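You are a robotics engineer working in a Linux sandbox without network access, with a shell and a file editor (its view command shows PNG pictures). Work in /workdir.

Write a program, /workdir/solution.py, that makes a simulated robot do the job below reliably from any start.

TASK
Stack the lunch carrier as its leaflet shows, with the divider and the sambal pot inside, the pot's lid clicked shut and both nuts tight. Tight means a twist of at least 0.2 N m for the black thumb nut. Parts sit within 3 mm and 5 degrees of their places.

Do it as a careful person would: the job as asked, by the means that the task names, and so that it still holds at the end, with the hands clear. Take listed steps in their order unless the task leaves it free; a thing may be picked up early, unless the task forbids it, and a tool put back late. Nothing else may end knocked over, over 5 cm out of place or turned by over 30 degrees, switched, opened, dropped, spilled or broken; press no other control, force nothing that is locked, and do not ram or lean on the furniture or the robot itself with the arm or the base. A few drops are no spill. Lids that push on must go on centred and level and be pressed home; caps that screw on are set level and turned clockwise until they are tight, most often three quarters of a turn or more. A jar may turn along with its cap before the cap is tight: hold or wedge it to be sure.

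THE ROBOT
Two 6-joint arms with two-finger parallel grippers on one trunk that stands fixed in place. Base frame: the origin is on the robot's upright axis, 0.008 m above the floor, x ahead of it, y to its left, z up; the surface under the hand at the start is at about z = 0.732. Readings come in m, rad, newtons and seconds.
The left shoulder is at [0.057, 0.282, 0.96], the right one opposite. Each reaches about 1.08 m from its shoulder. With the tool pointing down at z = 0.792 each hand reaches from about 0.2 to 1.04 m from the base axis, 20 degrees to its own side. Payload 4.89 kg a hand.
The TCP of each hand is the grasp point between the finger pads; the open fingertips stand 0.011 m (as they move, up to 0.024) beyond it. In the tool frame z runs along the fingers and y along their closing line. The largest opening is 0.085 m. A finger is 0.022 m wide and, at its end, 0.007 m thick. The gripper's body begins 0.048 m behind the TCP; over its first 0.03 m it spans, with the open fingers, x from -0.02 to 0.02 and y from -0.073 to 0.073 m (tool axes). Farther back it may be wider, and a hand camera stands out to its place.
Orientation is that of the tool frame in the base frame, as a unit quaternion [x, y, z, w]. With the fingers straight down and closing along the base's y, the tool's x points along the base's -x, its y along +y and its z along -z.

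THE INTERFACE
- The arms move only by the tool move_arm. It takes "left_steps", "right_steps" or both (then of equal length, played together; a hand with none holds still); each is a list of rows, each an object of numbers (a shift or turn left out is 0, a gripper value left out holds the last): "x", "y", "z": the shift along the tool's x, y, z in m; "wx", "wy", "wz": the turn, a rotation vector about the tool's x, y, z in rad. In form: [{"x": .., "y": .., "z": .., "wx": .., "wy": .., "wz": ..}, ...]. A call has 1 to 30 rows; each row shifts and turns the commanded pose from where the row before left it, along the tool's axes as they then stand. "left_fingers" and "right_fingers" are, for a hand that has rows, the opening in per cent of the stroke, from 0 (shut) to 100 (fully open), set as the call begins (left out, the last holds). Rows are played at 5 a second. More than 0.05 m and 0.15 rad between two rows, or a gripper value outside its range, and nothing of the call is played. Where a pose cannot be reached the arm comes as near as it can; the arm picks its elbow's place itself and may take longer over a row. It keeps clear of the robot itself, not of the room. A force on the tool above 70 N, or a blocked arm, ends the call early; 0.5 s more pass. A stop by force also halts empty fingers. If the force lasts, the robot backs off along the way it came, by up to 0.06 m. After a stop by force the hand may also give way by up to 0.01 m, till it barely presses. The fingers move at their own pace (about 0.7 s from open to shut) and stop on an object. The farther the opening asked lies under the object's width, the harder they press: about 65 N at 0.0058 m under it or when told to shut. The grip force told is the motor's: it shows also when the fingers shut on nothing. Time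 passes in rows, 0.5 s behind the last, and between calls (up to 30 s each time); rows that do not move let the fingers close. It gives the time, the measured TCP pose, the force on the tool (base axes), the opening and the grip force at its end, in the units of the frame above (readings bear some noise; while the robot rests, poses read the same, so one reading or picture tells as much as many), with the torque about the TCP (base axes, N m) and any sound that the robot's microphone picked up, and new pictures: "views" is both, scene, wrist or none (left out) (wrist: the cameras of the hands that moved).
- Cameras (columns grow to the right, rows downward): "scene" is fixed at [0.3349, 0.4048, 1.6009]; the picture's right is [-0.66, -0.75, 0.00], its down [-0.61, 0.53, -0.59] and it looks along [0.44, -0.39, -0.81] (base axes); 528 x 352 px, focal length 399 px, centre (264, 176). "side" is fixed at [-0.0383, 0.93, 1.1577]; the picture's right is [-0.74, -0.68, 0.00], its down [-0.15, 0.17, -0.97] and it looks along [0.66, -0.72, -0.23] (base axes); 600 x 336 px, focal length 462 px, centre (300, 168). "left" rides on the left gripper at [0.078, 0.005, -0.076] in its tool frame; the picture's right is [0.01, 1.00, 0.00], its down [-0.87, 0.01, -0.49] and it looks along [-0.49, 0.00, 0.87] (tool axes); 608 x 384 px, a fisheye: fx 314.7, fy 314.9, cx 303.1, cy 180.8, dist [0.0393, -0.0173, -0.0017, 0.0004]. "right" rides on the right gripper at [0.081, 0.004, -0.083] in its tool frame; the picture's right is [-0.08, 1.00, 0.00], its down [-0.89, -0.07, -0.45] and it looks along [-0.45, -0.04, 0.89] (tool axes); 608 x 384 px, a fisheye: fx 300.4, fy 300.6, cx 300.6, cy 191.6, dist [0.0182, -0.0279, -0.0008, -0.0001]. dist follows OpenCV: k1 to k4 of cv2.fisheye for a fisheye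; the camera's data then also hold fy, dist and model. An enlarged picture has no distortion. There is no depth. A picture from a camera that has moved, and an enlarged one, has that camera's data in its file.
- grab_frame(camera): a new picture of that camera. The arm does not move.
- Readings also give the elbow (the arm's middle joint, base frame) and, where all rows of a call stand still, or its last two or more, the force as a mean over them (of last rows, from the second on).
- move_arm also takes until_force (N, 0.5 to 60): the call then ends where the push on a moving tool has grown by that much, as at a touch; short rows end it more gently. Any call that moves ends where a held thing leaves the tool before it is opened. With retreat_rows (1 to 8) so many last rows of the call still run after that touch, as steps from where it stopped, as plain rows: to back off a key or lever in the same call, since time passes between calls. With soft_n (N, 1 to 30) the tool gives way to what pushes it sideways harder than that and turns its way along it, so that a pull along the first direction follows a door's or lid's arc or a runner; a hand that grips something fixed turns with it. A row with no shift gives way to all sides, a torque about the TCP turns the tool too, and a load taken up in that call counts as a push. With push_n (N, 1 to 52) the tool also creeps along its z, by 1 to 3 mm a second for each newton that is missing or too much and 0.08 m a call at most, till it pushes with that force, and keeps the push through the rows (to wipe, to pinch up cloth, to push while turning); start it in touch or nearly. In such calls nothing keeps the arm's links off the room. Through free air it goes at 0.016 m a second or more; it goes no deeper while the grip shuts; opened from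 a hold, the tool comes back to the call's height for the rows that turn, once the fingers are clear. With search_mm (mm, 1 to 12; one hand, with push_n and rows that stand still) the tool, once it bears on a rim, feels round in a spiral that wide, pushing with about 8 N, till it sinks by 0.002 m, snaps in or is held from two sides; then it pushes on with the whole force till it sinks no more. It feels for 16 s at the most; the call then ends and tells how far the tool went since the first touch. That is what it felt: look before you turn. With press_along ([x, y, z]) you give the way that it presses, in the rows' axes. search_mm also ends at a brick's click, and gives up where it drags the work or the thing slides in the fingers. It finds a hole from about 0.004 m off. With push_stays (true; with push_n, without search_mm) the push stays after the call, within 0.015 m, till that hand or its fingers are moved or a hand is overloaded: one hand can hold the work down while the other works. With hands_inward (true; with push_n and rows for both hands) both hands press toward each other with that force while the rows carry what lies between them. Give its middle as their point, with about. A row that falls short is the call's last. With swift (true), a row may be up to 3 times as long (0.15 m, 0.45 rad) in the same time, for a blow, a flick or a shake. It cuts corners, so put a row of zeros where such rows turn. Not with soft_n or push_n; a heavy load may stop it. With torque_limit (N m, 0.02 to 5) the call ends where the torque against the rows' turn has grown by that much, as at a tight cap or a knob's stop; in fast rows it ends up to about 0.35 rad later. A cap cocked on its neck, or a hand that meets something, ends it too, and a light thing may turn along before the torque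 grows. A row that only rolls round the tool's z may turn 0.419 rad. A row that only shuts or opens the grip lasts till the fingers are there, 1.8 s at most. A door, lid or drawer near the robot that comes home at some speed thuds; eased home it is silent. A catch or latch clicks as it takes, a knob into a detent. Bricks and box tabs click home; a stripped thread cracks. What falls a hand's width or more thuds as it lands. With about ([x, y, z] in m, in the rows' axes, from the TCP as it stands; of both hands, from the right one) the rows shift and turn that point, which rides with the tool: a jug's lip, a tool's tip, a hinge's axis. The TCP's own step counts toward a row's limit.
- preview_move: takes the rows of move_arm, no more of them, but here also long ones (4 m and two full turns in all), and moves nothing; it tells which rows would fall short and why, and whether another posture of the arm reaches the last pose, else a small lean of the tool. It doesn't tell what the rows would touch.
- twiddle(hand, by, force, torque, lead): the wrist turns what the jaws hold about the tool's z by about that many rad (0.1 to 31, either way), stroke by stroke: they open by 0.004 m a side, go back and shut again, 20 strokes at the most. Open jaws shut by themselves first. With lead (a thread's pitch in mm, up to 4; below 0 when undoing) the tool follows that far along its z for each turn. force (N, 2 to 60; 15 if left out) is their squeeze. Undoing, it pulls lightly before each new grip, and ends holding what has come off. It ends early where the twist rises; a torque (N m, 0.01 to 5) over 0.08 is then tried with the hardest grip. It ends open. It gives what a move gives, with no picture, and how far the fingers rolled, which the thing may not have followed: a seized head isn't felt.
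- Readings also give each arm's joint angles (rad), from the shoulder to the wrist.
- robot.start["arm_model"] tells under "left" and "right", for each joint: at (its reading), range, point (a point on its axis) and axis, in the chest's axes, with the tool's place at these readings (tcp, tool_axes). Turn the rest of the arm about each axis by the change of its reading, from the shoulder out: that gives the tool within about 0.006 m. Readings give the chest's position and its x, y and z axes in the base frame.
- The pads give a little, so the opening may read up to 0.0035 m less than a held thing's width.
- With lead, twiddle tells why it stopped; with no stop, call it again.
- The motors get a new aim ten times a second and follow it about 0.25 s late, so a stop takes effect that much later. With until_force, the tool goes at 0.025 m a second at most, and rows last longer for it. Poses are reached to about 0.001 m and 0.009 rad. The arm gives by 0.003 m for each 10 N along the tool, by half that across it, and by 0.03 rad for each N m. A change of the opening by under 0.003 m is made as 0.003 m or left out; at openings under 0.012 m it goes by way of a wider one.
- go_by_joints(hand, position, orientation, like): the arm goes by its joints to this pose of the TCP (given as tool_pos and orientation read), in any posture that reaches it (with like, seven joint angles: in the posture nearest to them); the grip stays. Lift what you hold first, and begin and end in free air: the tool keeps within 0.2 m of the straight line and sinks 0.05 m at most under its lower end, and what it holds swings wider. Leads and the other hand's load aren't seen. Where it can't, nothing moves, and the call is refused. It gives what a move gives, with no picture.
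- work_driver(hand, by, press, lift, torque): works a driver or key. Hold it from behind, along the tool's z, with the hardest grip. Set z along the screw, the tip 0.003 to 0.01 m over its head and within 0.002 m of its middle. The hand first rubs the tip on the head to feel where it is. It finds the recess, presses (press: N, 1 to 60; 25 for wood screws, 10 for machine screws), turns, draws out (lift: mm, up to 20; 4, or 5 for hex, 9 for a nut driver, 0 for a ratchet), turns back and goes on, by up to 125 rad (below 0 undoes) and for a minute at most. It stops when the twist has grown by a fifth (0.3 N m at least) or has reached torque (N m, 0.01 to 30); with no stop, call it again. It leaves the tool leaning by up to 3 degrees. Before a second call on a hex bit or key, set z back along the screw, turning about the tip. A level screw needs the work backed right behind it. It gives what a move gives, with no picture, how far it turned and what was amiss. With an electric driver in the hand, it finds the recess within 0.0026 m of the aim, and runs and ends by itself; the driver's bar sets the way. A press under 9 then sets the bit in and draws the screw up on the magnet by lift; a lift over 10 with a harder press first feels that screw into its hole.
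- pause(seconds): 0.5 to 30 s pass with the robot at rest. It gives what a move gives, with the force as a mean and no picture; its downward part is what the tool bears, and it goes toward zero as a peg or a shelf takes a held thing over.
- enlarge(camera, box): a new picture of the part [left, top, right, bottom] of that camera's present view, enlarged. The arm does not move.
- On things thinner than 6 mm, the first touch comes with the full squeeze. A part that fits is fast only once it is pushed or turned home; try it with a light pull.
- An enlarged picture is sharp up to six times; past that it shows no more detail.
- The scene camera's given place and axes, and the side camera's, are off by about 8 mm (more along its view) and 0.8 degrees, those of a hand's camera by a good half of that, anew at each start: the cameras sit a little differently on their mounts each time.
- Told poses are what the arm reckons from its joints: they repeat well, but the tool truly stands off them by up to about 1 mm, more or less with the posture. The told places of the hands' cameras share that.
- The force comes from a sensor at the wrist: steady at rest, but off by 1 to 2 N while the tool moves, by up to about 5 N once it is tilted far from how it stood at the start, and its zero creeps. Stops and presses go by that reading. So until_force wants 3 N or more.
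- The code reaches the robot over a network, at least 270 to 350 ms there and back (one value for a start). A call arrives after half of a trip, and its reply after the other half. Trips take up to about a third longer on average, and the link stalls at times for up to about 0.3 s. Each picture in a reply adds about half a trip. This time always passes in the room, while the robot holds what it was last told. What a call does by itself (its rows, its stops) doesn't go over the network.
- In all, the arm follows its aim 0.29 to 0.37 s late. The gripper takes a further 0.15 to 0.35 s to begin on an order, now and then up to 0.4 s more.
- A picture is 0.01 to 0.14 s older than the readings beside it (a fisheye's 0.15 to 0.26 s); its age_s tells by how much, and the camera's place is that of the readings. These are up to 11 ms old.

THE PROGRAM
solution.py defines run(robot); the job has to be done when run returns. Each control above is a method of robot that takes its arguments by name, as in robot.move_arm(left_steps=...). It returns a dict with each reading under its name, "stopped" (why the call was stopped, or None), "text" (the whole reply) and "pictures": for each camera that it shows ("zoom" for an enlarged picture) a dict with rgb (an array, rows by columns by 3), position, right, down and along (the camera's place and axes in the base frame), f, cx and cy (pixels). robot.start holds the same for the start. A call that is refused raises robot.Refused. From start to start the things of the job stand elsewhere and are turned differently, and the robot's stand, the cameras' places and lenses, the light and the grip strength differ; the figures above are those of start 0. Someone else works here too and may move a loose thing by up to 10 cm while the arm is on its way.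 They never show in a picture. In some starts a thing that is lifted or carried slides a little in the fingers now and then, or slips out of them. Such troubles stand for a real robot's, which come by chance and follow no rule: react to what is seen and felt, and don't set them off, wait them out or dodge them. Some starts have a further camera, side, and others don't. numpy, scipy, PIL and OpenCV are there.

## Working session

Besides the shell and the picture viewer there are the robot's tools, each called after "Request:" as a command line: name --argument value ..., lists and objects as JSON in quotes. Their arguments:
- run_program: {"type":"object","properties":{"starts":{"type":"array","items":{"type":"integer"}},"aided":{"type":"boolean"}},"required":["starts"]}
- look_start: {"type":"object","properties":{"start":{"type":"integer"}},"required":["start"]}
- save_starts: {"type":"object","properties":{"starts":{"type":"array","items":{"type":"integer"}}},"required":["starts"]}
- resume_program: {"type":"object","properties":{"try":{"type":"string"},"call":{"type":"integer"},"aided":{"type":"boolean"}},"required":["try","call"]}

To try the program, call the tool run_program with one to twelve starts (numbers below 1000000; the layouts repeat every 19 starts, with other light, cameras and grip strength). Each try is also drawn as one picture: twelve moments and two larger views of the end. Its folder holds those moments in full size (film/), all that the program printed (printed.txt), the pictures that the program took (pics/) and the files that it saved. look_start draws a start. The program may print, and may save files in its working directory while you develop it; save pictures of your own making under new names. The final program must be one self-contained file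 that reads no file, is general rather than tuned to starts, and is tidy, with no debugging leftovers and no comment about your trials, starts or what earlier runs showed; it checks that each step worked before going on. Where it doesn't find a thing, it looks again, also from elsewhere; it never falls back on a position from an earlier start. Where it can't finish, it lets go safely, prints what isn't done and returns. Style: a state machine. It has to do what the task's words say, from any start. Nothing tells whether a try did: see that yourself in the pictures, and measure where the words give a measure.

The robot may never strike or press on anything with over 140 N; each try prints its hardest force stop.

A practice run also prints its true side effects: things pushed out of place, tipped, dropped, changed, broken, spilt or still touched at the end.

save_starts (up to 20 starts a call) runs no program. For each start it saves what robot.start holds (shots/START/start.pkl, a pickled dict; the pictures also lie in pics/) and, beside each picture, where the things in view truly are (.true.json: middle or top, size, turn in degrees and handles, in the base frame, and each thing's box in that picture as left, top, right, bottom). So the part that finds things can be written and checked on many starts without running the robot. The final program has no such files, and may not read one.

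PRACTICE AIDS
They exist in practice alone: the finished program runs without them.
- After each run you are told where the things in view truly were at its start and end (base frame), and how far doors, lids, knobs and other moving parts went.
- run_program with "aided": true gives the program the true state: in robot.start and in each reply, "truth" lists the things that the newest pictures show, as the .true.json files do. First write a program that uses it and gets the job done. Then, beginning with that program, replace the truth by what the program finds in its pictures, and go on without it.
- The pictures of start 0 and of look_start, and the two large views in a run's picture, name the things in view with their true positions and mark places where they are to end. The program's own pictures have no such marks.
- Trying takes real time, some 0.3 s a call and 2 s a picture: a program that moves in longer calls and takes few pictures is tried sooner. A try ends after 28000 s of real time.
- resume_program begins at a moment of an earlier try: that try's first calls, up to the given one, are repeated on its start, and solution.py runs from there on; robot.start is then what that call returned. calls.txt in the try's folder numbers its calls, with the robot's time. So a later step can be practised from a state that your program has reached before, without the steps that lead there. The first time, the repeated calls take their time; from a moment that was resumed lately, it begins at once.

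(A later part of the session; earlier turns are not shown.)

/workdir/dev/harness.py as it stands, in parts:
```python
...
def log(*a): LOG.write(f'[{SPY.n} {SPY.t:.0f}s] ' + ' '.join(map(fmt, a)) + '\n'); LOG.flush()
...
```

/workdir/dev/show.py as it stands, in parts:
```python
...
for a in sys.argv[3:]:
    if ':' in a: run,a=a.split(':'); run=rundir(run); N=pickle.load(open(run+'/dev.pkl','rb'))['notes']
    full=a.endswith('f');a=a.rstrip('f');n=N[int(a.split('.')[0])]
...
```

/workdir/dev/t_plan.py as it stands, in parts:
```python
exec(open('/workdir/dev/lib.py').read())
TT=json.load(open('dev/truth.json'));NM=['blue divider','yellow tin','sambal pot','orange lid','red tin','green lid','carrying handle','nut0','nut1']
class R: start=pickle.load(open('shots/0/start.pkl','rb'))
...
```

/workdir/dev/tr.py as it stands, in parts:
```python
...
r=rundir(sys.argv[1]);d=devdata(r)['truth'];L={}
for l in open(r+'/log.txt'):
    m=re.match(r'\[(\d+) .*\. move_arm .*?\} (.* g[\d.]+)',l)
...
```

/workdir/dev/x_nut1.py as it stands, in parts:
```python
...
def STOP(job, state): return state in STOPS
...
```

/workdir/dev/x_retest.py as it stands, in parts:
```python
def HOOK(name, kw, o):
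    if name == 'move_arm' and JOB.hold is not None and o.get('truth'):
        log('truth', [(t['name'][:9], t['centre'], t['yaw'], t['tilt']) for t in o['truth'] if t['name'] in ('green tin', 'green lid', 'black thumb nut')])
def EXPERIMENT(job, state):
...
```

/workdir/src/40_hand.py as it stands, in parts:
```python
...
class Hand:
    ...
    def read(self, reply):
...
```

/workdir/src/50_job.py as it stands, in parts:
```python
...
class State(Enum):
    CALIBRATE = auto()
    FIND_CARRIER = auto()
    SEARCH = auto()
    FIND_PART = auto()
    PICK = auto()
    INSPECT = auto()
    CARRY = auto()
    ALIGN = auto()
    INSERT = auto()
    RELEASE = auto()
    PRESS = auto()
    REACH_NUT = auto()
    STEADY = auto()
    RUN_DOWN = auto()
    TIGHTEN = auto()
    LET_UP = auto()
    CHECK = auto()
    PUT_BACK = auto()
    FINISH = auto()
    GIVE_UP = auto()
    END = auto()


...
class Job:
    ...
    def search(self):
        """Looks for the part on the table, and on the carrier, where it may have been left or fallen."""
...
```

View /workdir/runs/017_start19/film.png

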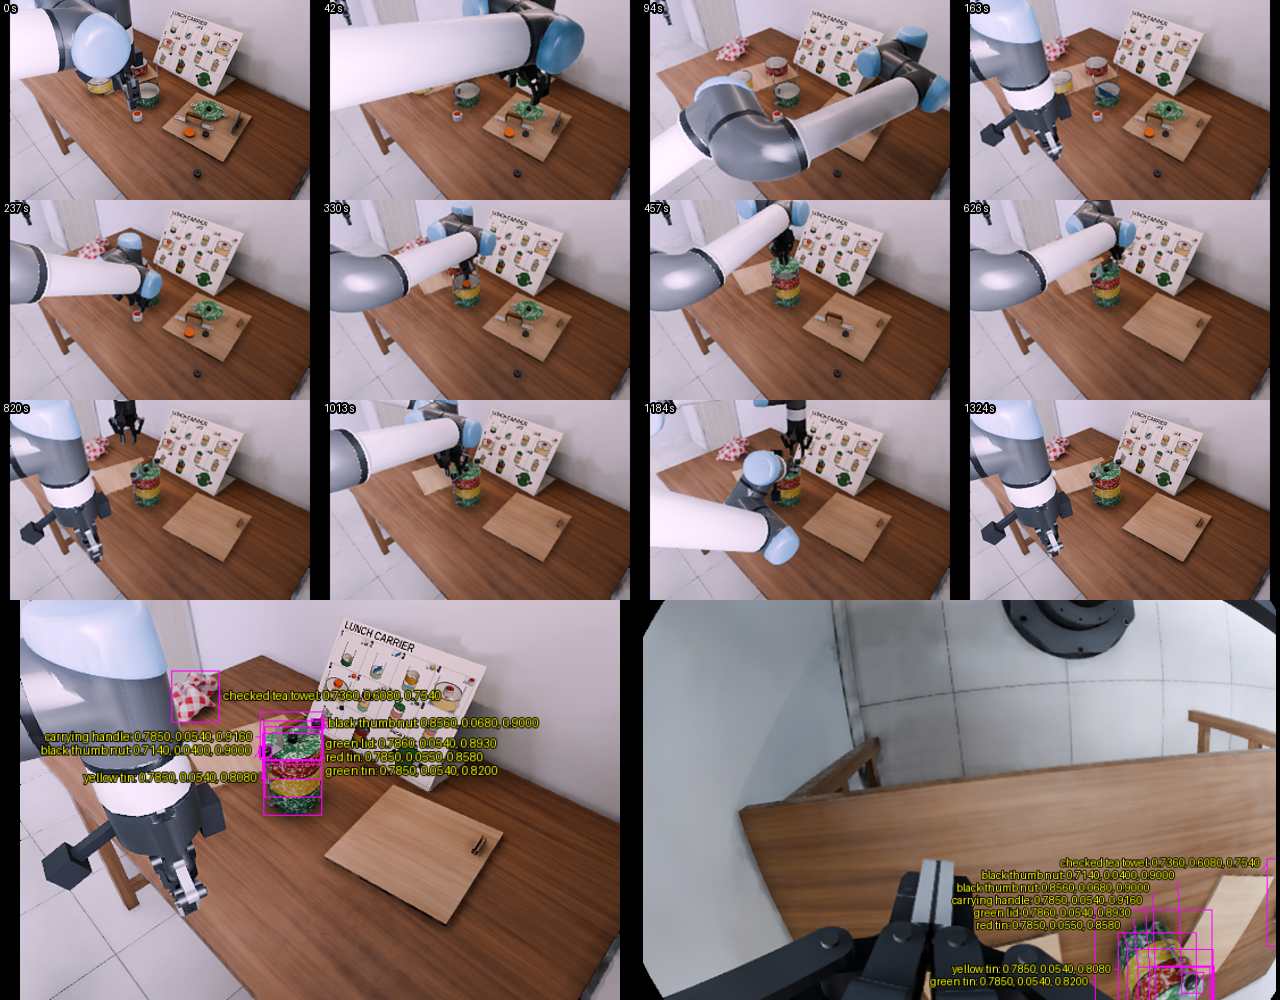

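```bash
cd /workdir && . dev/env; cat > dev/tq.py <<'E'
"""tq.py RUN_START: compact summary of screwing phase"""
import sys,re,glob
for a in sys.argv[1:]:
    r,s=a.split('_');f=glob.glob(f'/workdir/runs/{int(r):03d}_*start{s}')[0]+'/log.txt'
    on=False;out=''
    for l in open(f):
        if 'REACH_NUT' in l: on=True
        if not on: continue
        m=re.match(r'\[(\d+) (\d+)s\] (.*)',l)
        if not m: continue
        n,t,x=m.groups()
        if x.startswith('tq'): out+=' %d'%round(float(x.split()[1])*100)
        elif x.startswith('=====') and x.split()[1] in('RUN_DOWN','TIGHTEN','FINISH','GIVE_UP'): out+=f' |{x.split()[1][:3]}@{n}'
        elif x.startswith(('stroke','SETBACK','RETEST')): out+=f'\n[{n}] '+x[:90]
        elif re.match(r'N\d+ check',x): out+='\n   '+re.sub(r' +',' ',x)[:95]
    print(a,out)
E
python dev/tq.py 17_36 17_26
```

```text
17_36 
   N98 check m 0.72 [738.74 85.52 927.04] yaw 72.98 tilt 0.54 d=[ 0.56 -0.42 6.1 4.19 -8.49 -0.01]
[316] stroke left 1.27 1.90 0 hold 1.80 0.80 |RUN@322 4 3 4 3 4 3 4 3 3 3 4 3 4 5 2 2 1 4 2 3
   N100 check m 0.70 [737.74 86.41 922.57] yaw 72.76 tilt 0.62 d=[ 0.39 1.02 1.72 2.9 -10.35 0.06]
   N102 check m 0.74 [692.55 -67.9 927.45] yaw 73.18 tilt 1.24 d=[-0.12 0.25 5.2 -6.66 20.62 -0.12
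[378] stroke right 1.35 1.97 0 hold -1.20 0.65 |RUN@384 3 2 2 4 3 2 3 3 1 2 3 5 2 1 2 1 2 3 2 2 3 2 4 -1 1 4 15 |TIG@440 15 18 20 21 26 29 32 33 33 110
   N104 check m 0.71 [690.03 -65.85 921.97] yaw 71.12 tilt 0.33 d=[ 0.39 -0.1 0.54 -2.56 5.17 -0.0
   N106 check m 0.68 [740.74 86.55 922.6 ] yaw 70.93 tilt 0.59 d=[ 1.31 1.18 1.78 -0.72 -10.3 0.13
[467] stroke left 1.27 1.90 0 hold 1.80 0.80 |RUN@473 4 5 6 7 7 9 12 20 |TIG@491 21 75
   N108 check m 0.75 [740.81 85.96 920.7 ] yaw 70.87 tilt 0.49 d=[ 0.66 0.45 -0.68 4.57 -7.15 0.05 |FIN@502
[503] RETEST
   N110 check m 0.78 [689.62 -66.19 921.35] yaw 70.80 tilt 0.96 d=[ -0.06 0.16 -0.86 -11.68 12.07 
[508] stroke right 1.35 1.90 0 hold -1.20 0.65 26 101
   N112 check m 0.72 [686.91 -65.1 921.99] yaw 68.64 tilt 1.14 d=[ 0. -0.19 0.8 -9.63 17.44 -0.12]
   N114 check m 0.67 [743.36 85.3 921.1 ] yaw 68.51 tilt 0.24 d=[ 0.7 1.33 0.4 0.16 -4.1 0.02]
[533] stroke left 1.27 1.82 0 hold 0.60 0.80 44
   N116 check m 0.73 [745.5 82.58 921.18] yaw 66.76 tilt 0.44 d=[ 0.41 0.31 -0.23 3. -7.13 0.05]
17_26 
   N98 check m 0.77 [679.28 106.54 917.34] yaw 81.41 tilt 1.36 d=[ 0.71 0.95 6.32 -16.25 -17.28 0.
[318] stroke left 1.27 2.05 0 hold 0.90 0.80 |RUN@324 0 1 0 -1 2 -1 1 1 1 2 -1 -3 3 1 2 1 3 -2 -2 2 2
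   N100 check m 0.76 [679.12 105.93 914.1 ] yaw 81.10 tilt 0.44 d=[-0.12 0.58 3.45 7.41 -2.12 -0.0
   N102 check m 0.81 [655.86 -52.4 917.97] yaw 81.70 tilt 0.37 d=[ 0.63 0.29 5.65 -4.37 4.72 -0.02
[382] stroke right 1.43 2.12 0 hold -1.20 0.65 |RUN@388 -2 1 -1 -1 1 1 -1 0 -3 1 1 0 0 1 -2 0 0 2 0 -2 2 -1 2 13 26 |TIG@440 27 29 33 38 -18
[446] SETBACK the nut has jammed or left the fingers
   N104 check m 0.76 [653.21 -50.47 912.52] yaw 80.20 tilt 0.56 d=[ 1.27 1.07 0.95 9.5 -1.92 0. ]
[456] stroke right 1.35 2.12 0 hold -1.20 0.65 |RUN@462 31 |TIG@465
[471] SETBACK the steadying hand has lost the lid
[481] SETBACK the carrier isn't where it was
   N108 check m 0.73 [800.67 -37.85 913.43] yaw 163.25 tilt 0.23 d=[-1.02 -0.53 1.38 2.75 2.87 0.0
[498] stroke right 1.27 0.32 0 hold -0.90 0.80 |RUN@504 2 7 10 11 15 |TIG@516 22 66
   N110 check m 0.77 [798.53 -39.16 911.52] yaw 161.87 tilt 0.25 d=[-0.16 -0.02 -0.18 -0.61 -4.25 
   N112 check m 0.74 [646.54 12.38 912. ] yaw 161.81 tilt 0.59 d=[ 0. -1.48 -0.04 -2.68 -9.96 0.03
[533] stroke left 1.43 0.40 0 hold 1.80 0.80 |RUN@539 -13
[541] SETBACK the nut has jammed or left the fingers
   N114 check m 0.79 [651.04 14.98 912.34] yaw 159.71 tilt 0.24 d=[-0.57 -0.93 -0.03 4.03 -0.95 -0
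[551] stroke left 1.43 0.40 0 hold 1.80 0.80 |RUN@557 4
[559] SETBACK the nut has jammed or left the fingers
[569] SETBACK the carrier isn't where it was
   N118 check m 0.75 [656.21 18.94 912.03] yaw 160.78 tilt 0.81 d=[ -0.75 -1.74 -1.01 -13.68 -3.54
[586] stroke left 1.35 0.32 0 hold 1.80 0.80 |RUN@592 13
[594] SETBACK the nut has jammed or left the fingers
   N120 check m 0.79 [660.2 22.54 912.39] yaw 159.89 tilt 0.61 d=[ 0.21 -1.21 0.82 -10.06 -3.71 0.
[604] stroke left 1.35 0.32 0 hold 1.80 0.80 |RUN@610 -4
[612] SETBACK the nut has jammed or left the fingers
   N122 check m 0.79 [663.75 25.94 912.21] yaw 156.23 tilt 0.42 d=[-0.62 -0.81 -0.18 7.26 -1.23 0.
[622] stroke left 1.35 0.32 0 hold 1.80 0.80 |RUN@628 14
[631] SETBACK the nut has jammed or left the fingers
   N124 check m 0.77 [667.88 29.71 912.45] yaw 154.03 tilt 0.64 d=[ -0.3 -1.42 0.08 -11.03 -1.65 -
[641] stroke left 1.35 0.25 0 hold 1.80 0.80 |RUN@647 -1
[649] SETBACK the nut has jammed or left the fingers
   N126 check m 0.79 [672.03 30.89 912.26] yaw 153.18 tilt 0.34 d=[-0.56 -0.84 0.01 4.37 -4.14 -0.
[659] stroke left 1.35 0.25 0 hold 1.80 0.80 |RUN@665 -3
[667] SETBACK the nut has jammed or left the fingers
   N128 check m 0.78 [677.59 34.55 912.09] yaw 153.89 tilt 0.82 d=[ 0.42 -1.12 0.68 -7.55 -12.1 0.
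[677] stroke left 1.43 0.25 0 hold 1.80 0.65 |RUN@683 4
[686] SETBACK the nut has jammed or left the fingers |GIV@686 |FIN@692
```

```bash
cd /workdir && . dev/env; W=330 dev/lg 17 26 '^\[436 ' '^\[472 ' | grep -v ' tq ' | sed -E "s/\(black thu/(nut/g; s/truth //" | cut -c1-300
```

```text
[436 928s] . {right: 5 torque_limit: 0.9 f: 41.86} [655.7 -52.2 942.9] F[1.1 0.1 0.6] T[-0.03 0.16 0.02] o36.0 g0.0 
[436 928s] [(green tin [0.668 0.027 0.833] -99.0 0) (green lid [0.669 0.027 0.913] 81.0 0) (nut [0.656 -0.052 0.921] -178.0 0) (nut [0.681 0.106 0.922] -86.0 0)]
[437 931s] . {right: 5 torque_limit: 0.9 f: 0.0} [656. -52.3 941.8] F[2.1 -0.7 0.5] T[0.03 0.11 0.15] o28.9 g95.3 
[437 931s] [(green tin [0.668 0.027 0.833] -99.0 0) (green lid [0.669 0.027 0.913] 81.0 0) (nut [0.656 -0.052 0.921] 101.0 0) (nut [0.681 0.106 0.922] -86.0 0)]
[438 934s] . {right: 5 torque_limit: 0.9 f: 41.86} [655.8 -52.5 942.2] F[0.6 -0.5 0.3] T[0.05 0.08 0.03] o36.0 g0.0 
[438 934s] [(green tin [0.668 0.027 0.833] -99.0 0) (green lid [0.669 0.027 0.913] 81.0 0) (nut [0.656 -0.052 0.921] 101.0 0) (nut [0.681 0.106 0.922] -86.0 0)]
[439 936s] . {right: 5 torque_limit: 0.9 f: 0.0} [655.7 -52.2 942.4] F[-0.9 -2.7 0.9] T[0.09 0.14 0.29] o27.6 g95.9 
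[439 936s] [(green tin [0.668 0.027 0.833] -99.0 0) (green lid [0.669 0.027 0.913] 81.0 0) (nut [0.656 -0.052 0.92] 19.0 0) (nut [0.681 0.106 0.922] -86.0 0)]
[440 939s] . {right: 5 torque_limit: 0.9 f: 41.86} [656.1 -51.9 942.9] F[1.3 -0.1 0.1] T[-0.02 0.18 0.03] o36.4 g0.1 
[440 939s] [(green tin [0.668 0.027 0.833] -99.0 0) (green lid [0.669 0.027 0.913] 81.0 0) (nut [0.656 -0.052 0.92] 19.0 0) (nut [0.681 0.106 0.922] -86.0 0)]
[440 939s] ===== TIGHTEN thumb nut cpu 101
[441 941s] . {right: 2 torque_limit: 0.9 f: 0.0} [655.6 -52.1 942.] F[-2.0 -2.4 1.4] T[0.06 0.08 0.3] o28.9 g95.5 
[441 941s] [(green tin [0.668 0.027 0.833] -99.0 0) (green lid [0.669 0.027 0.913] 81.0 0) (nut [0.656 -0.052 0.92] -1.0 0) (nut [0.681 0.106 0.922] -86.0 0)]
[442 942s] . {right: 1 torque_limit: 0.9} [655.7 -52.1 942.] F[-2.3 -1.3 0.8] T[0.16 0.16 0.32] o28.9 g95.5 
[442 942s] [(green tin [0.668 0.027 0.833] -99.0 0) (green lid [0.669 0.027 0.913] 81.0 0) (nut [0.656 -0.052 0.92] -21.0 0) (nut [0.681 0.106 0.922] -86.0 0)]
[443 943s] . {right: 1 torque_limit: 0.9} [655.7 -52. 941.9] F[-1.2 -3.5 0.5] T[0.18 0.16 0.36] o28.9 g95.4 
[443 943s] [(green tin [0.668 0.027 0.833] -99.0 0) (green lid [0.669 0.027 0.913] 81.0 1) (nut [0.656 -0.052 0.92] -41.0 0) (nut [0.681 0.106 0.922] -86.0 0)]
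[444 944s] . {right: 1 torque_limit: 0.9} [655.6 -52. 941.9] F[-2.2 -3.4 0.6] T[0.1 0.04 0.41] o28.9 g95.9 
[444 944s] [(green tin [0.668 0.027 0.833] -99.0 0) (green lid [0.669 0.027 0.913] 81.0 1) (nut [0.656 -0.052 0.92] -62.0 0) (nut [0.681 0.106 0.922] -86.0 0)]
[445 947s] . {right: 5 torque_limit: 0.9 f: 41.86} [656.2 -52.2 942.2] F[0.6 -0.3 0.6] T[0.02 0.09 0.03] o35.6 g0.5 
[445 947s] [(green tin [0.668 0.027 0.833] -99.0 0) (green lid [0.669 0.027 0.913] 81.0 1) (nut [0.656 -0.052 0.92] -62.0 0) (nut [0.681 0.106 0.922] -86.0 0)]
[446 949s] . {right: 2 torque_limit: 0.9 f: 0.0} [654.7 -52.6 942.5] F[1.3 -1.2 0.8] T[-0.01 0.13 -0.15] o29.6 g95.6 {stopped: stopped in row 2 (right hand): the torque grew by the amount asked; the commanded pose is now the measured one stopped in row 2 (right hand): the torque grew by the amount a
[446 949s] [(green tin [0.668 0.028 0.833] -100.0 0) (green lid [0.669 0.028 0.913] 80.0 1) (nut [0.654 -0.051 0.92] -68.0 0) (nut [0.682 0.106 0.922] -86.0 0)]
[446 949s] SETBACK the nut has jammed or left the fingers
[446 949s] ===== LET_UP thumb nut cpu 101
[447 950s] . {right: 1 f: 41.86} [653.8 -51.5 942.8] F[0.6 -1.5 0.3] T[0.2 0.08 0.03] o36.0 g0.0 
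[448 952s] . {left: 4} [628.8 67.1 958.7] F[-1.0 2.7 0.9] T[-0.26 -0.05 -0.02] o0.0 g72.1 
[449 954s] . {left: 3} [599.6 134.2 1052.8] F[-0.4 2.5 1.0] T[-0.24 -0.01 -0.04] o0.0 g73.2 
[450 955s] . {right: 4} [654. -52.5 967.1] F[1.2 -0.2 0.0] T[0.0 0.14 0.01] o36.4 g0.8 
[450 955s] ===== REACH_NUT thumb nut cpu 101
[451 958s] . {right: 1 f: 41.86} [654. -52.5 967.] F[1.2 -0.4 0.0] T[0.03 0.16 0.02] o36.4 g0.0 
[452 961s] . {left: 13} [441.3 460.7 1052.1] F[0.3 0.6 -0.3] T[-0.09 0.07 0.01] o0.0 g73.3 
[453 964s] . {right: 9} [668.4 30.4 1056.] F[1.0 -1.2 0.1] T[0.16 0.13 0.02] o36.4 g0.2 
[455 966s] . {right: 5} [769.6 4.5 1030.1] F[0.8 -0.9 0.6] T[0.11 0.11 0.03] o36.0 g0.0 
[456 966s] N103 stack m 0.49 [667.68 26.96 733.47] yaw 80.20 tilt 0.00 
[456 966s] N104 check m 0.76 [653.21 -50.47 912.52] yaw 80.20 tilt 0.56 d=[1.27 1.07 0.95 9.5 -1.92 0.]
[456 966s] stroke right 1.35 2.12 0 hold -1.20 0.65
[457 973s] . {right: 9} [654. -51.6 977.2] F[0.6 -0.3 1.4] T[0.04 0.09 0.04] o36.0 g0.0 
[457 973s] [(green tin [0.667 0.028 0.833] -100.0 0) (green lid [0.668 0.028 0.913] 80.0 0) (nut [0.654 -0.051 0.92] -68.0 0) (nut [0.681 0.107 0.922] -86.0 0)]
[458 975s] . {right: 3} [653.3 -50.5 965.9] F[0.2 -0.6 0.9] T[0.08 0.02 0.04] o36.0 g0.0 
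[458 975s] [(green tin [0.667 0.028 0.833] -100.0 0) (green lid [0.668 0.028 0.913] 80.0 0) (nut [0.654 -0.051 0.92] -68.0 0) (nut [0.681 0.107 0.922] -86.0 0)]
[459 978s] . {right: 8 until_force: 4.0} [653.9 -51.3 942.3] F[0.6 -0.2 0.8] T[0.01 0.07 0.04] o36.0 g0.1 
[459 978s] [(green tin [0.667 0.028 0.833] -100.0 0) (green lid [0.668 0.028 0.913] 80.0 0) (nut [0.654 -0.051 0.92] -68.0 0) (nut [0.681 0.107 0.922] -86.0 0)]
[459 978s] ===== STEADY thumb nut cpu 106
[460 981s] . {left: 14 f: 0.0} [595.5 134.6 1042.1] F[-0.6 3.1 0.9] T[-0.32 -0.02 -0.03] o0.0 g72.9 
[460 981s] [(green tin [0.667 0.028 0.833] -100.0 0) (green lid [0.668 0.028 0.913] 80.0 0) (nut [0.654 -0.051 0.92] -68.0 0) (nut [0.681 0.107 0.922] -86.0 0)]
[461 984s] . {left: 8} [622.6 66.4 948.3] F[-0.6 2.2 0.9] T[-0.19 -0.01 0.01] o0.0 g72.9 
[461 984s] [(green tin [0.667 0.028 0.833] -100.0 0) (green lid [0.668 0.028 0.913] 80.0 0) (nut [0.654 -0.051 0.92] -68.0 0) (nut [0.681 0.107 0.922] -86.0 0)]
[462 986s] . {left: 8 until_force: 4.0} [622.2 67.2 934.1] F[-0.4 2.4 2.3] T[-0.23 -0.01 -0.01] o0.0 g85.9 {stopped: "stopped in row 7 (left hand): s line as far along as the tool got" stopped in row 7 (left hand): "the force on the tool changed by as much as was ask
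[462 986s] [(green tin [0.667 0.028 0.833] -100.0 0) (green lid [0.668 0.028 0.913] 80.0 1) (nut [0.654 -0.051 0.92] -68.0 0) (nut [0.681 0.107 0.922] -86.0 0)]
[462 986s] ===== RUN_DOWN thumb nut cpu 106
[463 988s] . {left: 3} [622.1 67.3 933.8] F[-2.3 2.9 13.8] T[-0.27 0.07 -0.04] o0.0 g85.6 
[463 988s] [(green tin [0.668 0.028 0.833] -100.0 0) (green lid [0.668 0.028 0.913] 80.0 1) (nut [0.654 -0.051 0.92] -68.0 0) (nut [0.681 0.107 0.922] -86.0 0)]
[464 991s] . {right: 5 torque_limit: 0.9 f: 0.0} [654. -50.9 943.3] F[1.5 1.4 4.0] T[0.27 0.36 0.35] o29.3 g95.8 
[464 991s] [(green tin [0.734 -0.044 0.833] -175.0 0) (green lid [0.734 -0.045 0.913] 5.0 0) (nut [0.654 -0.051 0.92] -145.0 0) (nut [0.813 -0.038 0.922] -161.0 0)]
[465 993s] . {right: 5 torque_limit: 0.9 f: 41.86} [654.1 -51.6 942.5] F[1.7 -1.7 0.4] T[0.07 0.09 -0.05] o36.0 g0.5 
[465 993s] [(green tin [0.725 -0.015 0.833] 163.0 0) (green lid [0.724 -0.016 0.913] -17.0 1) (nut [0.648 0.008 0.92] -166.0 0) (nut [0.801 -0.038 0.922] 177.0 0)]
[465 993s] ===== TIGHTEN thumb nut cpu 106
[466 994s] . {left: 3} [622.4 67.3 921.7] F[-0.4 2.8 1.3] T[-0.25 0.0 -0.04] o0.0 g72.5 
[466 994s] [(green tin [0.724 -0.015 0.833] 163.0 0) (green lid [0.724 -0.016 0.913] -17.0 1) (nut [0.648 0.009 0.92] -166.0 0) (nut [0.801 -0.038 0.922] 177.0 0)]
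[467 996s] . {left: 3} [622.6 67. 915.3] F[-0.4 2.2 1.7] T[-0.14 0.03 -0.01] o0.0 g73.2 
[467 996s] [(green tin [0.724 -0.015 0.833] 163.0 0) (green lid [0.724 -0.015 0.913] -17.0 1) (nut [0.648 0.009 0.92] -166.0 0) (nut [0.801 -0.038 0.922] 177.0 0)]
[468 998s] . {left: 3} [622.6 67.4 909.7] F[-0.6 2.9 1.3] T[-0.25 -0.01 -0.02] o0.0 g73.0 
[468 998s] [(green tin [0.724 -0.015 0.833] 163.0 0) (green lid [0.724 -0.015 0.913] -17.0 1) (nut [0.648 0.009 0.92] -166.0 0) (nut [0.801 -0.038 0.922] 177.0 0)]
[469 999s] . {left: 3} [622.4 67.2 903.6] F[-0.5 2.4 1.4] T[-0.2 0.0 -0.03] o0.0 g72.8 
[469 999s] [(green tin [0.724 -0.015 0.833] 163.0 0) (green lid [0.724 -0.015 0.913] -17.0 1) (nut [0.648 0.009 0.92] -166.0 0) (nut [0.801 -0.038 0.922] 177.0 0)]
[470 1001s] . {left: 3} [622.1 68.1 897.] F[-0.5 2.1 1.5] T[-0.17 0.01 0.0] o0.0 g72.7 
[470 1001s] [(green tin [0.724 -0.015 0.833] 163.0 0) (green lid [0.724 -0.015 0.913] -17.0 1) (nut [0.648 0.009 0.92] -166.0 0) (nut [0.801 -0.038 0.922] 177.0 0)]
[471 1002s] . {left: 3} [622.1 68.1 890.8] F[-1.4 2.3 1.0] T[-0.22 -0.1 0.05] o0.0 g72.8 
[471 1002s] [(green tin [0.724 -0.015 0.833] 163.0 0) (green lid [0.724 -0.015 0.913] -17.0 1) (nut [0.648 0.009 0.92] -166.0 0) (nut [0.801 -0.038 0.922] 177.0 0)]
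[471 1002s] SETBACK the steadying hand has lost the lid
[471 1002s] ===== LET_UP thumb nut cpu 106
[472 1003s] . {right: 1 f: 41.86} [653.8 -51.1 942.6] F[1.4 -1.1 0.5] T[0.05 0.13 -0.02] o35.6 g0.1 
```

```bash
cd /workdir && . dev/env; python dev/tq.py 17_37 | head -24; grep -A3 -E '^--- (446|466)$' runs/017_start26/text.txt | cut -c1-900
```

```text
17_37 
   N98 check m 0.81 [889.62 83.36 923.47] yaw 17.32 tilt 0.43 d=[ 0.84 0.16 7.69 -6.66 3.38 0.04]
[321] stroke left 0.60 0.40 0.10 hold 1.20 0.80 |RUN@327 -1 2 2 1 1 0 -1 4 0 0 0 3 1 1 3 2 -1 0 -1 2 -1 1 1 2 4 1 1 1 -1 0 3 3 0 2 2 2 3 1 3 1 1 -2 1 6 1 2 2 3 2 3 5 2 4 8 6 11 10 10 76
[446] SETBACK the nut has jammed or left the fingers
[456] SETBACK the carrier isn't where it was
   N102 check m 0.71 [904.6 73.84 918.07] yaw 7.64 tilt 0.56 d=[ 0.31 0.35 3.41 -0.99 9.73 -0.01]
[473] stroke left 0.60 0.40 0.20 hold 1.20 1.10 |RUN@479 0 -1 2 1 1 -1 -3 -3 -2 5 1 0 2 2 3 79
   N104 check m 0.71 [904.84 73.67 916.13] yaw 7.24 tilt 0.43 d=[0.33 0.27 0.92 3.94 6.43 0. ]
   N106 check m 0.78 [746.84 53.12 924.04] yaw 7.19 tilt 0.84 d=[ 1.19 0.14 7.66 14.1 -3.91 -0.02]
[527] stroke right 1.35 0.77 0 hold -1.80 1.10 |RUN@533 3 3 0 -1 0 -1 0 0 1 0 3 3 6 1 -1 0 1 1 2 1 3 2 1 -1 -1 0 0 3 -1 -1 4 0 7 41 |TIG@603 58
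   N108 check m 0.71 [746.22 54.17 916.18] yaw 6.72 tilt 0.49 d=[-0.01 -0.27 1.28 8. 3.25 0.02]
   N110 check m 0.74 [904.46 72.56 916.16] yaw 6.77 tilt 0.26 d=[ 0.65 0.1 0.93 2.18 3.94 -0.08]
[619] stroke left 0.67 0.40 0.20 hold 1.20 1.10 |RUN@625 -21
[628] SETBACK the nut has jammed or left the fingers
   N112 check m 0.73 [904.68 72.73 916.07] yaw 6.70 tilt 0.36 d=[ 0.74 0.11 0.75 5.97 -1.69 -0.06]
[638] stroke left 0.60 0.40 0.20 hold 1.20 1.10 |RUN@644 -17
[647] SETBACK the nut has jammed or left the fingers
   N114 check m 0.72 [905.05 71.78 916.18] yaw 5.93 tilt 0.51 d=[ 0.63 0.27 0.52 8.74 2.04 -0.24]
[657] stroke left 0.67 0.40 0.20 hold 1.20 1.10 |RUN@663 -21
[666] SETBACK the nut has jammed or left the fingers
   N116 check m 0.73 [905.05 70.84 916.87] yaw 5.13 tilt 0.33 d=[ 0.3 0.25 1.29 5.63 1.47 -0.07]
[676] stroke left 0.67 0.40 0.20 hold 1.20 1.10 |RUN@682 -18
[684] SETBACK the nut has jammed or left the fingers
   N118 check m 0.73 [905.36 70.78 916.37] yaw 5.06 tilt 0.41 d=[ 0.53 0.29 0.85 7.03 1.48 -0. ]
--- 446
time: 948.7
left_tool_pos: [0.6283, 0.0673, 0.9339]
left_orientation: [0.535, 0.78, -0.176, 0.273]
--
--- 466
time: 994.5
left_tool_pos: [0.6224, 0.0673, 0.9217]
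left_orientation: [0.536, 0.781, -0.181, 0.264]
```

```bash
cd /workdir && . dev/env; cat > dev/nt.py <<'E'
"""nt.py RUN_START from to: nut angle relative to the carrier, torque per call"""
import sys,re,glob,pickle,numpy as np
from scipy.spatial.transform import Rotation as R
r,s=sys.argv[1].split('_');d=glob.glob(f'/workdir/runs/{int(r):03d}_*start{s}')[0]
T=pickle.load(open(d+'/dev.pkl','rb'))['truth']
txt={int(b.split('\n')[0]):b for b in open(d+'/text.txt').read().split('--- ')[1:]}
def g(b,k):
    m=re.search(r'^'+k+r': (.*)$',b,re.M);return eval(m.group(1)) if m else None
for n in range(int(sys.argv[2]),int(sys.argv[3])+1):
    if n not in txt or n not in T: continue
    b=txt[n];t=T[n];by=lambda nm:[x for x in t if x['name']==nm]
    c=by('green tin');h=by('carrying handle');l=by('green lid')
    o=f'{n} car {c[0]["yaw"] if c else None}/{c[0]["tilt"] if c else None} lid {l[0]["centre"][2] if l else None}/{l[0]["tilt"] if l else None} hnd {h[0]["centre"][2] if h else None}/{h[0]["tilt"] if h else None} nuts '+' '.join(f'{x["centre"][2]}:{x["yaw"]:.0f}/{x["tilt"]}' for x in by('black thumb nut'))
    for H in('left','right'):
        M=R.from_quat(g(b,H+'_orientation')).as_matrix()
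        if M[2,2]<-.9: o+=f' | {H[0]} yaw {np.degrees(np.arctan2(-M[1,0],-M[0,0])):.0f} Tz {g(b,H+"_wrist_torque")[2]} F {g(b,H+"_force")} o {g(b,H+"_opening")*1e3:.1f}'
        else: o+=f' | hold {g(b,H+"_force")}'
    o+=' STOP'*('stopped in' in b)
    m=re.search(r'heard.*',b);o+=' '+m.group(0)[:40] if m else ''
    print(o.replace(',',''))
E
python dev/nt.py 17_19 483 488; python dev/nt.py 17_19 536 541;  python dev/nt.py 17_19 561 564; python dev/nt.py 17_19 585 588; echo; python dev/nt.py 17_36 448 455; python dev/nt.py 17_36 490 495; python dev/nt.py 17_36 515 519;python dev/nt.py 17_36 540 543; grep -ho "heard.*" runs/017_*/text.txt | cut -c1-80 | sort | uniq -c
```

```text
483 car -164.0/0 lid 0.893/1 hnd 0.916/1 nuts 0.902:140/0 0.899:-167/0 | hold [0.4 0.4 13.3] | r yaw 53 Tz 0.0 F [-0.7 -0.3 -0.8] o 33.3
484 car -164.0/0 lid 0.893/1 hnd 0.916/1 nuts 0.902:140/0 0.899:176/0 | hold [0.6 0.2 13.7] | r yaw 35 Tz 0.26 F [-1.2 1.9 -0.6] o 26.9
485 car -164.0/0 lid 0.893/1 hnd 0.916/1 nuts 0.902:140/0 0.899:158/0 | hold [0.0 -0.1 13.9] | r yaw 17 Tz 0.29 F [-1.1 2.5 -0.6] o 26.9
486 car -164.0/0 lid 0.893/1 hnd 0.916/1 nuts 0.902:139/0 0.899:140/0 | hold [1.8 -0.5 14.2] | r yaw -1 Tz 0.56 F [-2.4 2.8 -0.4] o 26.9
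487 car -164.0/0 lid 0.893/1 hnd 0.916/1 nuts 0.902:139/0 0.899:140/0 | hold [1.2 -0.1 14.1] | r yaw 53 Tz -0.02 F [-0.5 0.1 -0.7] o 32.3
488 car -164.0/0 lid 0.894/1 hnd 0.917/1 nuts 0.902:140/0 0.899:140/1 | hold [0.4 0.7 -2.3] | r yaw 53 Tz -0.02 F [-0.5 -0.1 -0.2] o 32.3
536 car -164.0/0 lid 0.892/0 hnd 0.915/0 nuts 0.9:-14/0 0.899:140/0 | l yaw -2 Tz 0.18 F [1.7 -0.5 0.0] o 26.4 | hold [-3.5 2.5 10.1]
537 car -164.0/0 lid 0.892/0 hnd 0.915/0 nuts 0.9:-31/0 0.899:140/0 | l yaw -19 Tz 0.25 F [1.0 -0.3 0.0] o 26.4 | hold [-3.6 2.8 10.1]
538 car -164.0/0 lid 0.892/0 hnd 0.915/0 nuts 0.9:-31/0 0.899:140/0 | l yaw 49 Tz 0.05 F [0.0 0.0 -0.3] o 33.3 | hold [-3.4 2.6 9.8]
539 car -165.0/0 lid 0.892/0 hnd 0.915/0 nuts 0.9:-45/0 0.899:139/0 | l yaw 32 Tz 0.53 F [1.4 -3.1 -0.2] o 25.9 | hold [-4.4 3.5 10.1]
540 car -165.0/0 lid 0.892/0 hnd 0.915/0 nuts 0.9:-45/0 0.899:139/0 | l yaw 49 Tz 0.03 F [0.1 -0.1 -0.3] o 32.8 | hold [-3.7 3.4 9.5]
541 car -165.0/0 lid 0.893/0 hnd 0.916/0 nuts 0.9:-44/0 0.9:140/0 | l yaw 49 Tz 0.03 F [0.2 0.0 -0.5] o 32.8 | hold [-2.5 1.8 -3.5]
561 car -165.0/0 lid 0.892/0 hnd 0.915/0 nuts 0.9:-44/0 0.899:140/0 | hold [-1.9 2.0 12.0] | r yaw 53 Tz 0.01 F [-0.9 0.9 -0.5] o 32.8
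562 car -168.0/0 lid 0.892/0 hnd 0.915/0 nuts 0.9:-47/0 0.899:136/0 | hold [5.2 -1.5 9.8] | r yaw 36 Tz 0.53 F [-7.6 2.4 2.6] o 26.4
563 car -168.0/0 lid 0.892/0 hnd 0.915/0 nuts 0.9:-47/0 0.899:137/0 | hold [2.2 -0.2 11.2] | r yaw 53 Tz -0.01 F [-0.6 0.5 -0.2] o 33.3
564 car -167.0/0 lid 0.893/0 hnd 0.916/0 nuts 0.9:-46/0 0.9:137/0 | hold [0.8 0.9 -2.2] | r yaw 53 Tz -0.01 F [-0.6 0.4 0.0] o 33.3
585 car -167.0/0 lid 0.892/0 hnd 0.915/0 nuts 0.9:-46/0 0.899:137/0 | l yaw 49 Tz 0.05 F [-0.3 0.3 0.4] o 32.8 | hold [-2.7 2.8 11.4]
586 car -169.0/0 lid 0.892/0 hnd 0.915/0 nuts 0.9:-49/0 0.899:135/0 | l yaw 32 Tz 0.55 F [4.9 -1.2 -0.1] o 26.4 | hold [-7.3 3.5 11.6]
587 car -169.0/0 lid 0.892/0 hnd 0.915/0 nuts 0.9:-49/0 0.899:135/0 | l yaw 49 Tz 0.03 F [-0.2 0.0 0.0] o 32.3 | hold [-5.1 3.5 11.1]
588 car -169.0/0 lid 0.893/0 hnd 0.916/0 nuts 0.9:-48/0 0.9:136/0 | l yaw 49 Tz 0.03 F [-0.3 -0.1 0.0] o 32.3 | hold [-2.1 2.3 -3.1]

448 car -107.0/0 lid 0.923/1 hnd 0.948/1 nuts 0.932:-114/0 0.93:4/0 | hold [1.5 -0.6 17.8] | r yaw 56 Tz 0.32 F [-2.9 0.1 0.2] o 29.7
449 car -107.0/0 lid 0.923/1 hnd 0.948/1 nuts 0.932:-114/0 0.93:-16/0 | hold [1.7 -0.5 17.6] | r yaw 36 Tz 0.33 F [-2.8 1.4 0.3] o 29.7
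450 car -107.0/0 lid 0.923/1 hnd 0.948/1 nuts 0.932:-114/0 0.93:-16/0 | hold [1.3 -0.3 17.5] | r yaw 114 Tz 0.0 F [-0.2 1.4 0.4] o 35.2
451 car -107.0/0 lid 0.923/1 hnd 0.948/1 nuts 0.932:-114/0 0.93:-29/0 | hold [1.5 -0.1 17.5] | r yaw 95 Tz 0.33 F [-3.8 -0.3 0.3] o 29.3
452 car -109.0/0 lid 0.923/1 hnd 0.948/1 nuts 0.932:-116/0 0.93:-31/0 | hold [6.6 2.1 16.0] | r yaw 77 Tz 1.1 F [-7.3 -0.7 1.8] o 28.4
453 car -109.0/0 lid 0.923/1 hnd 0.948/1 nuts 0.932:-116/0 0.93:-31/0 | hold [3.6 1.9 16.8] | r yaw 113 Tz -0.01 F [-0.7 1.1 -0.4] o 35.2
454 car -109.0/0 lid 0.923/1 hnd 0.949/1 nuts 0.932:-115/0 0.93:-30/1 | hold [1.1 1.3 0.8] | r yaw 113 Tz -0.02 F [-0.6 0.9 -0.2] o 35.2
455 car -109.0/0 lid 0.923/1 hnd 0.949/1 nuts 0.932:-115/0 0.93:-30/1 | hold [1.1 0.3 1.9] | r yaw 113 Tz -0.01 F [-0.2 1.8 0.7] o 35.2
490 car -108.0/0 lid 0.922/0 hnd 0.948/0 nuts 0.93:29/0 0.93:-30/0 | l yaw 36 Tz 0.19 F [2.0 0.0 0.4] o 29.7 | hold [-0.2 1.2 17.1]
491 car -108.0/0 lid 0.922/0 hnd 0.948/0 nuts 0.93:29/0 0.93:-30/0 | l yaw 109 Tz -0.02 F [0.0 -0.3 0.3] o 35.2 | hold [-0.4 1.3 16.5]
492 car -108.0/0 lid 0.922/0 hnd 0.948/0 nuts 0.93:14/0 0.93:-30/0 | l yaw 91 Tz 0.19 F [1.5 0.5 0.6] o 28.8 | hold [-0.1 1.0 16.7]
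493 car -109.0/0 lid 0.922/0 hnd 0.948/0 nuts 0.93:7/0 0.93:-31/0 | l yaw 73 Tz 0.73 F [4.0 -0.6 0.2] o 27.5 | hold [-2.9 1.4 17.5]
494 car -109.0/0 lid 0.922/0 hnd 0.948/0 nuts 0.93:7/0 0.93:-31/0 | l yaw 109 Tz -0.02 F [-0.3 -0.5 0.8] o 35.6 | hold [-1.4 1.4 17.1]
495 car -109.0/0 lid 0.922/0 hnd 0.948/0 nuts 0.93:7/0 0.93:-30/0 | l yaw 109 Tz -0.03 F [0.4 -0.7 0.4] o 35.6 | hold [-0.2 1.7 1.8]
515 car -109.0/0 lid 0.922/0 hnd 0.948/0 nuts 0.93:7/0 0.93:-30/0 | hold [-0.3 1.0 13.4] | r yaw 108 Tz 0.01 F [-1.0 1.3 1.3] o 36.1
516 car -109.0/0 lid 0.922/0 hnd 0.948/0 nuts 0.93:7/0 0.93:-31/0 | hold [-0.5 0.7 16.0] | r yaw 108 Tz 0.01 F [-0.4 1.1 1.4] o 36.1
517 car -110.0/0 lid 0.922/0 hnd 0.948/0 nuts 0.93:6/0 0.93:-32/0 | hold [2.2 2.8 17.5] | r yaw 90 Tz 0.28 F [-3.8 0.1 2.6] o 28.8
518 car -112.0/0 lid 0.922/0 hnd 0.948/0 nuts 0.93:4/0 0.93:-33/0 | hold [6.2 2.8 16.6] | r yaw 72 Tz 1.03 F [-8.3 0.3 1.6] o 28.8
519 car -112.0/0 lid 0.922/0 hnd 0.948/0 nuts 0.93:4/0 0.93:-33/0 | hold [3.6 2.4 17.6] | r yaw 109 Tz 0.01 F [-1.3 2.0 0.6] o 35.2
540 car -111.0/0 lid 0.922/0 hnd 0.948/0 nuts 0.93:5/0 0.93:-32/0 | l yaw 105 Tz -0.01 F [0.0 -0.6 0.9] o 36.1 | hold [-3.7 0.2 8.9]
541 car -111.0/0 lid 0.922/0 hnd 0.948/0 nuts 0.93:5/0 0.93:-32/0 | l yaw 105 Tz -0.03 F [-0.2 -0.7 1.1] o 36.1 | hold [-3.4 -0.1 12.4]
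542 car -113.0/0 lid 0.922/0 hnd 0.948/0 nuts 0.93:3/0 0.93:-35/0 | l yaw 87 Tz 0.44 F [5.0 0.3 1.8] o 29.7 | hold [-5.7 2.0 13.4]
543 car -113.0/0 lid 0.922/0 hnd 0.948/0 nuts 0.93:3/0 0.93:-35/0 | l yaw 105 Tz -0.01 F [-0.3 -1.1 0.7] o 35.2 | hold [-4.4 1.7 13.2]
      5 heard: snap
      1 heard: thud
```

```bash
cd /workdir && . dev/env; python dev/nt.py 17_37 328 330;  python dev/nt.py 17_37 433 448; python dev/nt.py 17_37 507 513;  python dev/nt.py 17_37 598 606; python dev/nt.py 17_37 626 629; python dev/nt.py 17_37 645 648
```

```text
328 car -163.0/0 lid 0.917/0 hnd 0.942/0 nuts 0.932:-28/0 0.932:-128/0 | l yaw 23 Tz -0.01 F [0.8 -0.1 0.1] o 36.0 | hold [2.2 2.1 8.9]
329 car -163.0/0 lid 0.917/0 hnd 0.942/0 nuts 0.932:-28/0 0.932:-128/0 | l yaw 23 Tz 0.0 F [0.9 -0.4 -0.2] o 36.0 | hold [1.7 1.9 12.4]
330 car -163.0/0 lid 0.917/0 hnd 0.942/0 nuts 0.932:-28/0 0.932:-163/0 | l yaw -11 Tz 0.0 F [-1.2 4.7 1.4] o 28.4 | hold [2.5 1.5 12.7]
433 car -166.0/0 lid 0.917/0 hnd 0.942/0 nuts 0.932:-30/0 0.927:-123/0 | l yaw 23 Tz -0.07 F [0.0 -2.4 1.1] o 35.6 | hold [5.7 4.2 12.5]
434 car -166.0/0 lid 0.917/0 hnd 0.942/0 nuts 0.932:-31/0 0.927:-156/0 | l yaw -11 Tz 0.01 F [1.6 3.1 2.1] o 28.4 | hold [5.3 2.8 12.6]
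435 car -166.0/0 lid 0.917/0 hnd 0.942/0 nuts 0.932:-31/0 0.927:-152/0 | l yaw 23 Tz -0.07 F [1.1 -2.8 0.0] o 36.4 | hold [6.6 4.8 12.1]
436 car -166.0/0 lid 0.917/0 hnd 0.942/0 nuts 0.932:-31/0 0.927:174/0 | l yaw -11 Tz 0.06 F [3.4 2.9 1.3] o 28.4 | hold [5.0 2.7 13.0]
437 car -167.0/0 lid 0.917/0 hnd 0.942/0 nuts 0.932:-31/0 0.927:178/0 | l yaw 23 Tz -0.09 F [0.5 -3.5 -0.3] o 36.4 | hold [6.0 4.5 12.5]
438 car -167.0/0 lid 0.917/0 hnd 0.942/0 nuts 0.932:-32/0 0.927:143/0 | l yaw -11 Tz 0.02 F [2.1 2.7 2.2] o 27.5 | hold [5.7 3.7 12.7]
439 car -167.0/0 lid 0.917/0 hnd 0.942/0 nuts 0.932:-32/0 0.927:154/0 | l yaw 22 Tz -0.14 F [0.2 -4.6 0.9] o 35.6 | hold [7.2 4.6 12.6]
440 car -167.0/0 lid 0.917/0 hnd 0.942/0 nuts 0.932:-32/0 0.927:125/0 | l yaw -11 Tz 0.04 F [3.1 3.6 1.3] o 26.8 | hold [6.0 3.4 12.8]
441 car -167.0/0 lid 0.917/0 hnd 0.942/0 nuts 0.932:-32/0 0.927:134/0 | l yaw 23 Tz -0.17 F [0.3 -7.0 -0.3] o 36.0 | hold [7.0 4.2 12.5]
442 car -167.0/0 lid 0.917/0 hnd 0.942/0 nuts 0.932:-32/0 0.927:103/0 | l yaw -11 Tz 0.02 F [3.8 2.6 2.2] o 27.5 | hold [6.3 3.5 12.7]
443 car -168.0/0 lid 0.917/0 hnd 0.942/0 nuts 0.932:-32/0 0.926:108/0 | l yaw 23 Tz -0.14 F [-1.2 -5.4 0.1] o 35.6 | hold [7.6 4.7 12.4]
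444 car -168.0/0 lid 0.917/0 hnd 0.942/0 nuts 0.932:-33/0 0.927:72/0 | l yaw -11 Tz 0.03 F [3.0 3.0 1.5] o 24.5 | hold [6.2 3.0 12.8]
445 car -168.0/0 lid 0.917/0 hnd 0.942/0 nuts 0.932:-33/0 0.926:78/0 | l yaw 23 Tz -0.21 F [-1.9 -6.2 0.8] o 36.4 | hold [8.2 5.3 12.3]
446 car -169.0/0 lid 0.917/0 hnd 0.943/6 nuts 0.932:-34/0 0.927:66/0 | l yaw -10 Tz 0.49 F [2.3 -8.5 6.0] o 0.0 | hold [5.3 8.3 13.1]
447 car -169.0/1 lid 0.918/1 hnd 0.944/4 nuts 0.932:-34/1 0.928:0/1 | l yaw -11 Tz 0.06 F [7.9 3.9 0.1] o 35.6 | hold [-0.8 2.0 13.5]
448 car -171.0/1 lid 0.917/1 hnd 0.944/4 nuts 0.932:-36/1 0.928:-2/1 | l yaw -11 Tz 0.07 F [6.2 1.3 0.8] o 36.0 | hold [2.4 2.0 -1.6]
507 car -173.0/0 lid 0.917/0 hnd 0.942/0 nuts 0.932:-37/0 0.925:-93/0 | l yaw 23 Tz -0.05 F [1.0 1.1 0.7] o 36.0 | hold [3.1 2.4 13.4]
508 car -172.0/0 lid 0.917/0 hnd 0.942/0 nuts 0.932:-37/0 0.925:-127/0 | l yaw -12 Tz -0.01 F [-0.3 4.3 2.5] o 28.1 | hold [3.8 1.6 13.5]
509 car -173.0/0 lid 0.917/0 hnd 0.942/0 nuts 0.932:-37/0 0.925:-127/0 | l yaw 23 Tz -0.02 F [0.6 0.2 0.6] o 35.6 | hold [3.6 2.6 13.4]
510 car -173.0/0 lid 0.917/0 hnd 0.942/0 nuts 0.932:-37/0 0.925:-161/0 | l yaw -11 Tz 0.03 F [3.7 2.3 2.3] o 28.4 | hold [3.3 2.0 13.7]
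511 car -173.0/0 lid 0.917/0 hnd 0.942/0 nuts 0.932:-37/0 0.925:-162/0 | l yaw 23 Tz -0.03 F [1.0 0.4 1.3] o 35.3 | hold [3.7 2.4 13.6]
512 car -173.0/0 lid 0.917/0 hnd 0.942/0 nuts 0.932:-37/0 0.925:165/0 | l yaw -10 Tz 0.77 F [4.2 1.0 3.2] o 29.5 | hold [3.2 2.2 13.8]
513 car -173.0/0 lid 0.917/0 hnd 0.942/0 nuts 0.932:-37/0 0.925:165/0 | l yaw 23 Tz -0.02 F [0.3 -0.5 0.9] o 35.3 | hold [3.5 2.2 13.4]
598 car -173.0/0 lid 0.917/0 hnd 0.942/0 nuts 0.925:8/0 0.924:165/0 | hold [1.3 -0.4 14.8] | r yaw -33 Tz 0.0 F [3.7 1.6 0.2] o 29.5
599 car -173.0/0 lid 0.917/0 hnd 0.942/0 nuts 0.925:7/0 0.924:165/0 | hold [1.7 -0.7 14.5] | r yaw 45 Tz 0.0 F [1.4 0.8 -0.2] o 35.3
600 car -173.0/0 lid 0.917/0 hnd 0.942/0 nuts 0.925:-70/0 0.924:165/0 | hold [1.2 -0.7 14.6] | r yaw -33 Tz 0.07 F [2.7 1.8 0.2] o 29.2
601 car -173.0/0 lid 0.917/0 hnd 0.942/0 nuts 0.925:-70/0 0.924:165/0 | hold [1.6 -0.5 14.4] | r yaw 44 Tz 0.01 F [1.8 1.7 0.9] o 35.3
602 car -173.0/0 lid 0.917/0 hnd 0.942/0 nuts 0.924:-142/0 0.924:166/0 | hold [-0.3 -0.1 16.4] | r yaw -32 Tz 0.42 F [-0.1 3.0 0.4] o 28.1
603 car -173.0/0 lid 0.917/0 hnd 0.942/0 nuts 0.924:-142/0 0.924:166/0 | hold [0.2 0.1 16.2] | r yaw 44 Tz -0.03 F [1.5 1.7 -0.1] o 35.6
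604 car -173.0/0 lid 0.917/0 hnd 0.942/0 nuts 0.924:-160/0 0.924:166/0 | hold [0.4 -0.2 16.3] | r yaw 26 Tz 0.55 F [-1.4 2.6 -0.4] o 29.5
605 car -173.0/0 lid 0.917/0 hnd 0.942/0 nuts 0.924:-161/0 0.925:165/0 | hold [0.3 -0.2 16.0] | r yaw 45 Tz -0.02 F [1.4 1.3 0.3] o 35.3
606 car -173.0/0 lid 0.917/0 hnd 0.942/0 nuts 0.924:-161/0 0.925:165/0 | hold [2.0 -0.1 0.4] | r yaw 45 Tz -0.02 F [1.9 1.4 0.2] o 35.3
626 car -173.0/0 lid 0.917/0 hnd 0.942/0 nuts 0.924:-161/0 0.925:165/0 | l yaw 23 Tz 0.0 F [1.2 0.1 1.2] o 36.0 | hold [3.9 2.2 8.9]
627 car -173.0/0 lid 0.917/0 hnd 0.942/0 nuts 0.924:-161/0 0.925:165/0 | l yaw 23 Tz 0.0 F [1.3 0.1 1.2] o 36.0 | hold [2.5 0.4 13.0]
628 car -173.0/0 lid 0.917/0 hnd 0.942/0 nuts 0.924:-161/0 0.925:165/0 | l yaw 6 Tz -0.22 F [0.9 -0.5 0.5] o 27.5 | hold [3.7 1.6 -0.4] STOP
629 car -173.0/0 lid 0.917/0 hnd 0.942/0 nuts 0.924:-161/0 0.925:166/0 | l yaw 7 Tz -0.04 F [0.2 0.7 1.0] o 35.6 | hold [4.0 2.0 -0.9]
645 car -173.0/0 lid 0.917/0 hnd 0.942/0 nuts 0.924:-161/0 0.925:166/0 | l yaw 23 Tz -0.01 F [0.6 0.1 0.9] o 35.6 | hold [4.4 2.2 7.5]
646 car -173.0/0 lid 0.917/0 hnd 0.942/0 nuts 0.924:-161/0 0.925:166/0 | l yaw 23 Tz -0.01 F [0.5 0.0 1.0] o 35.6 | hold [5.1 3.4 13.2]
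647 car -174.0/0 lid 0.917/0 hnd 0.942/0 nuts 0.924:-161/0 0.925:165/0 | l yaw 6 Tz -0.2 F [2.5 -1.1 1.8] o 27.5 | hold [4.1 1.9 -0.2] STOP
648 car -174.0/0 lid 0.917/0 hnd 0.942/0 nuts 0.924:-161/0 0.925:165/0 | l yaw 7 Tz 0.0 F [0.6 -0.2 1.6] o 35.3 | hold [4.3 2.5 -1.0]
```

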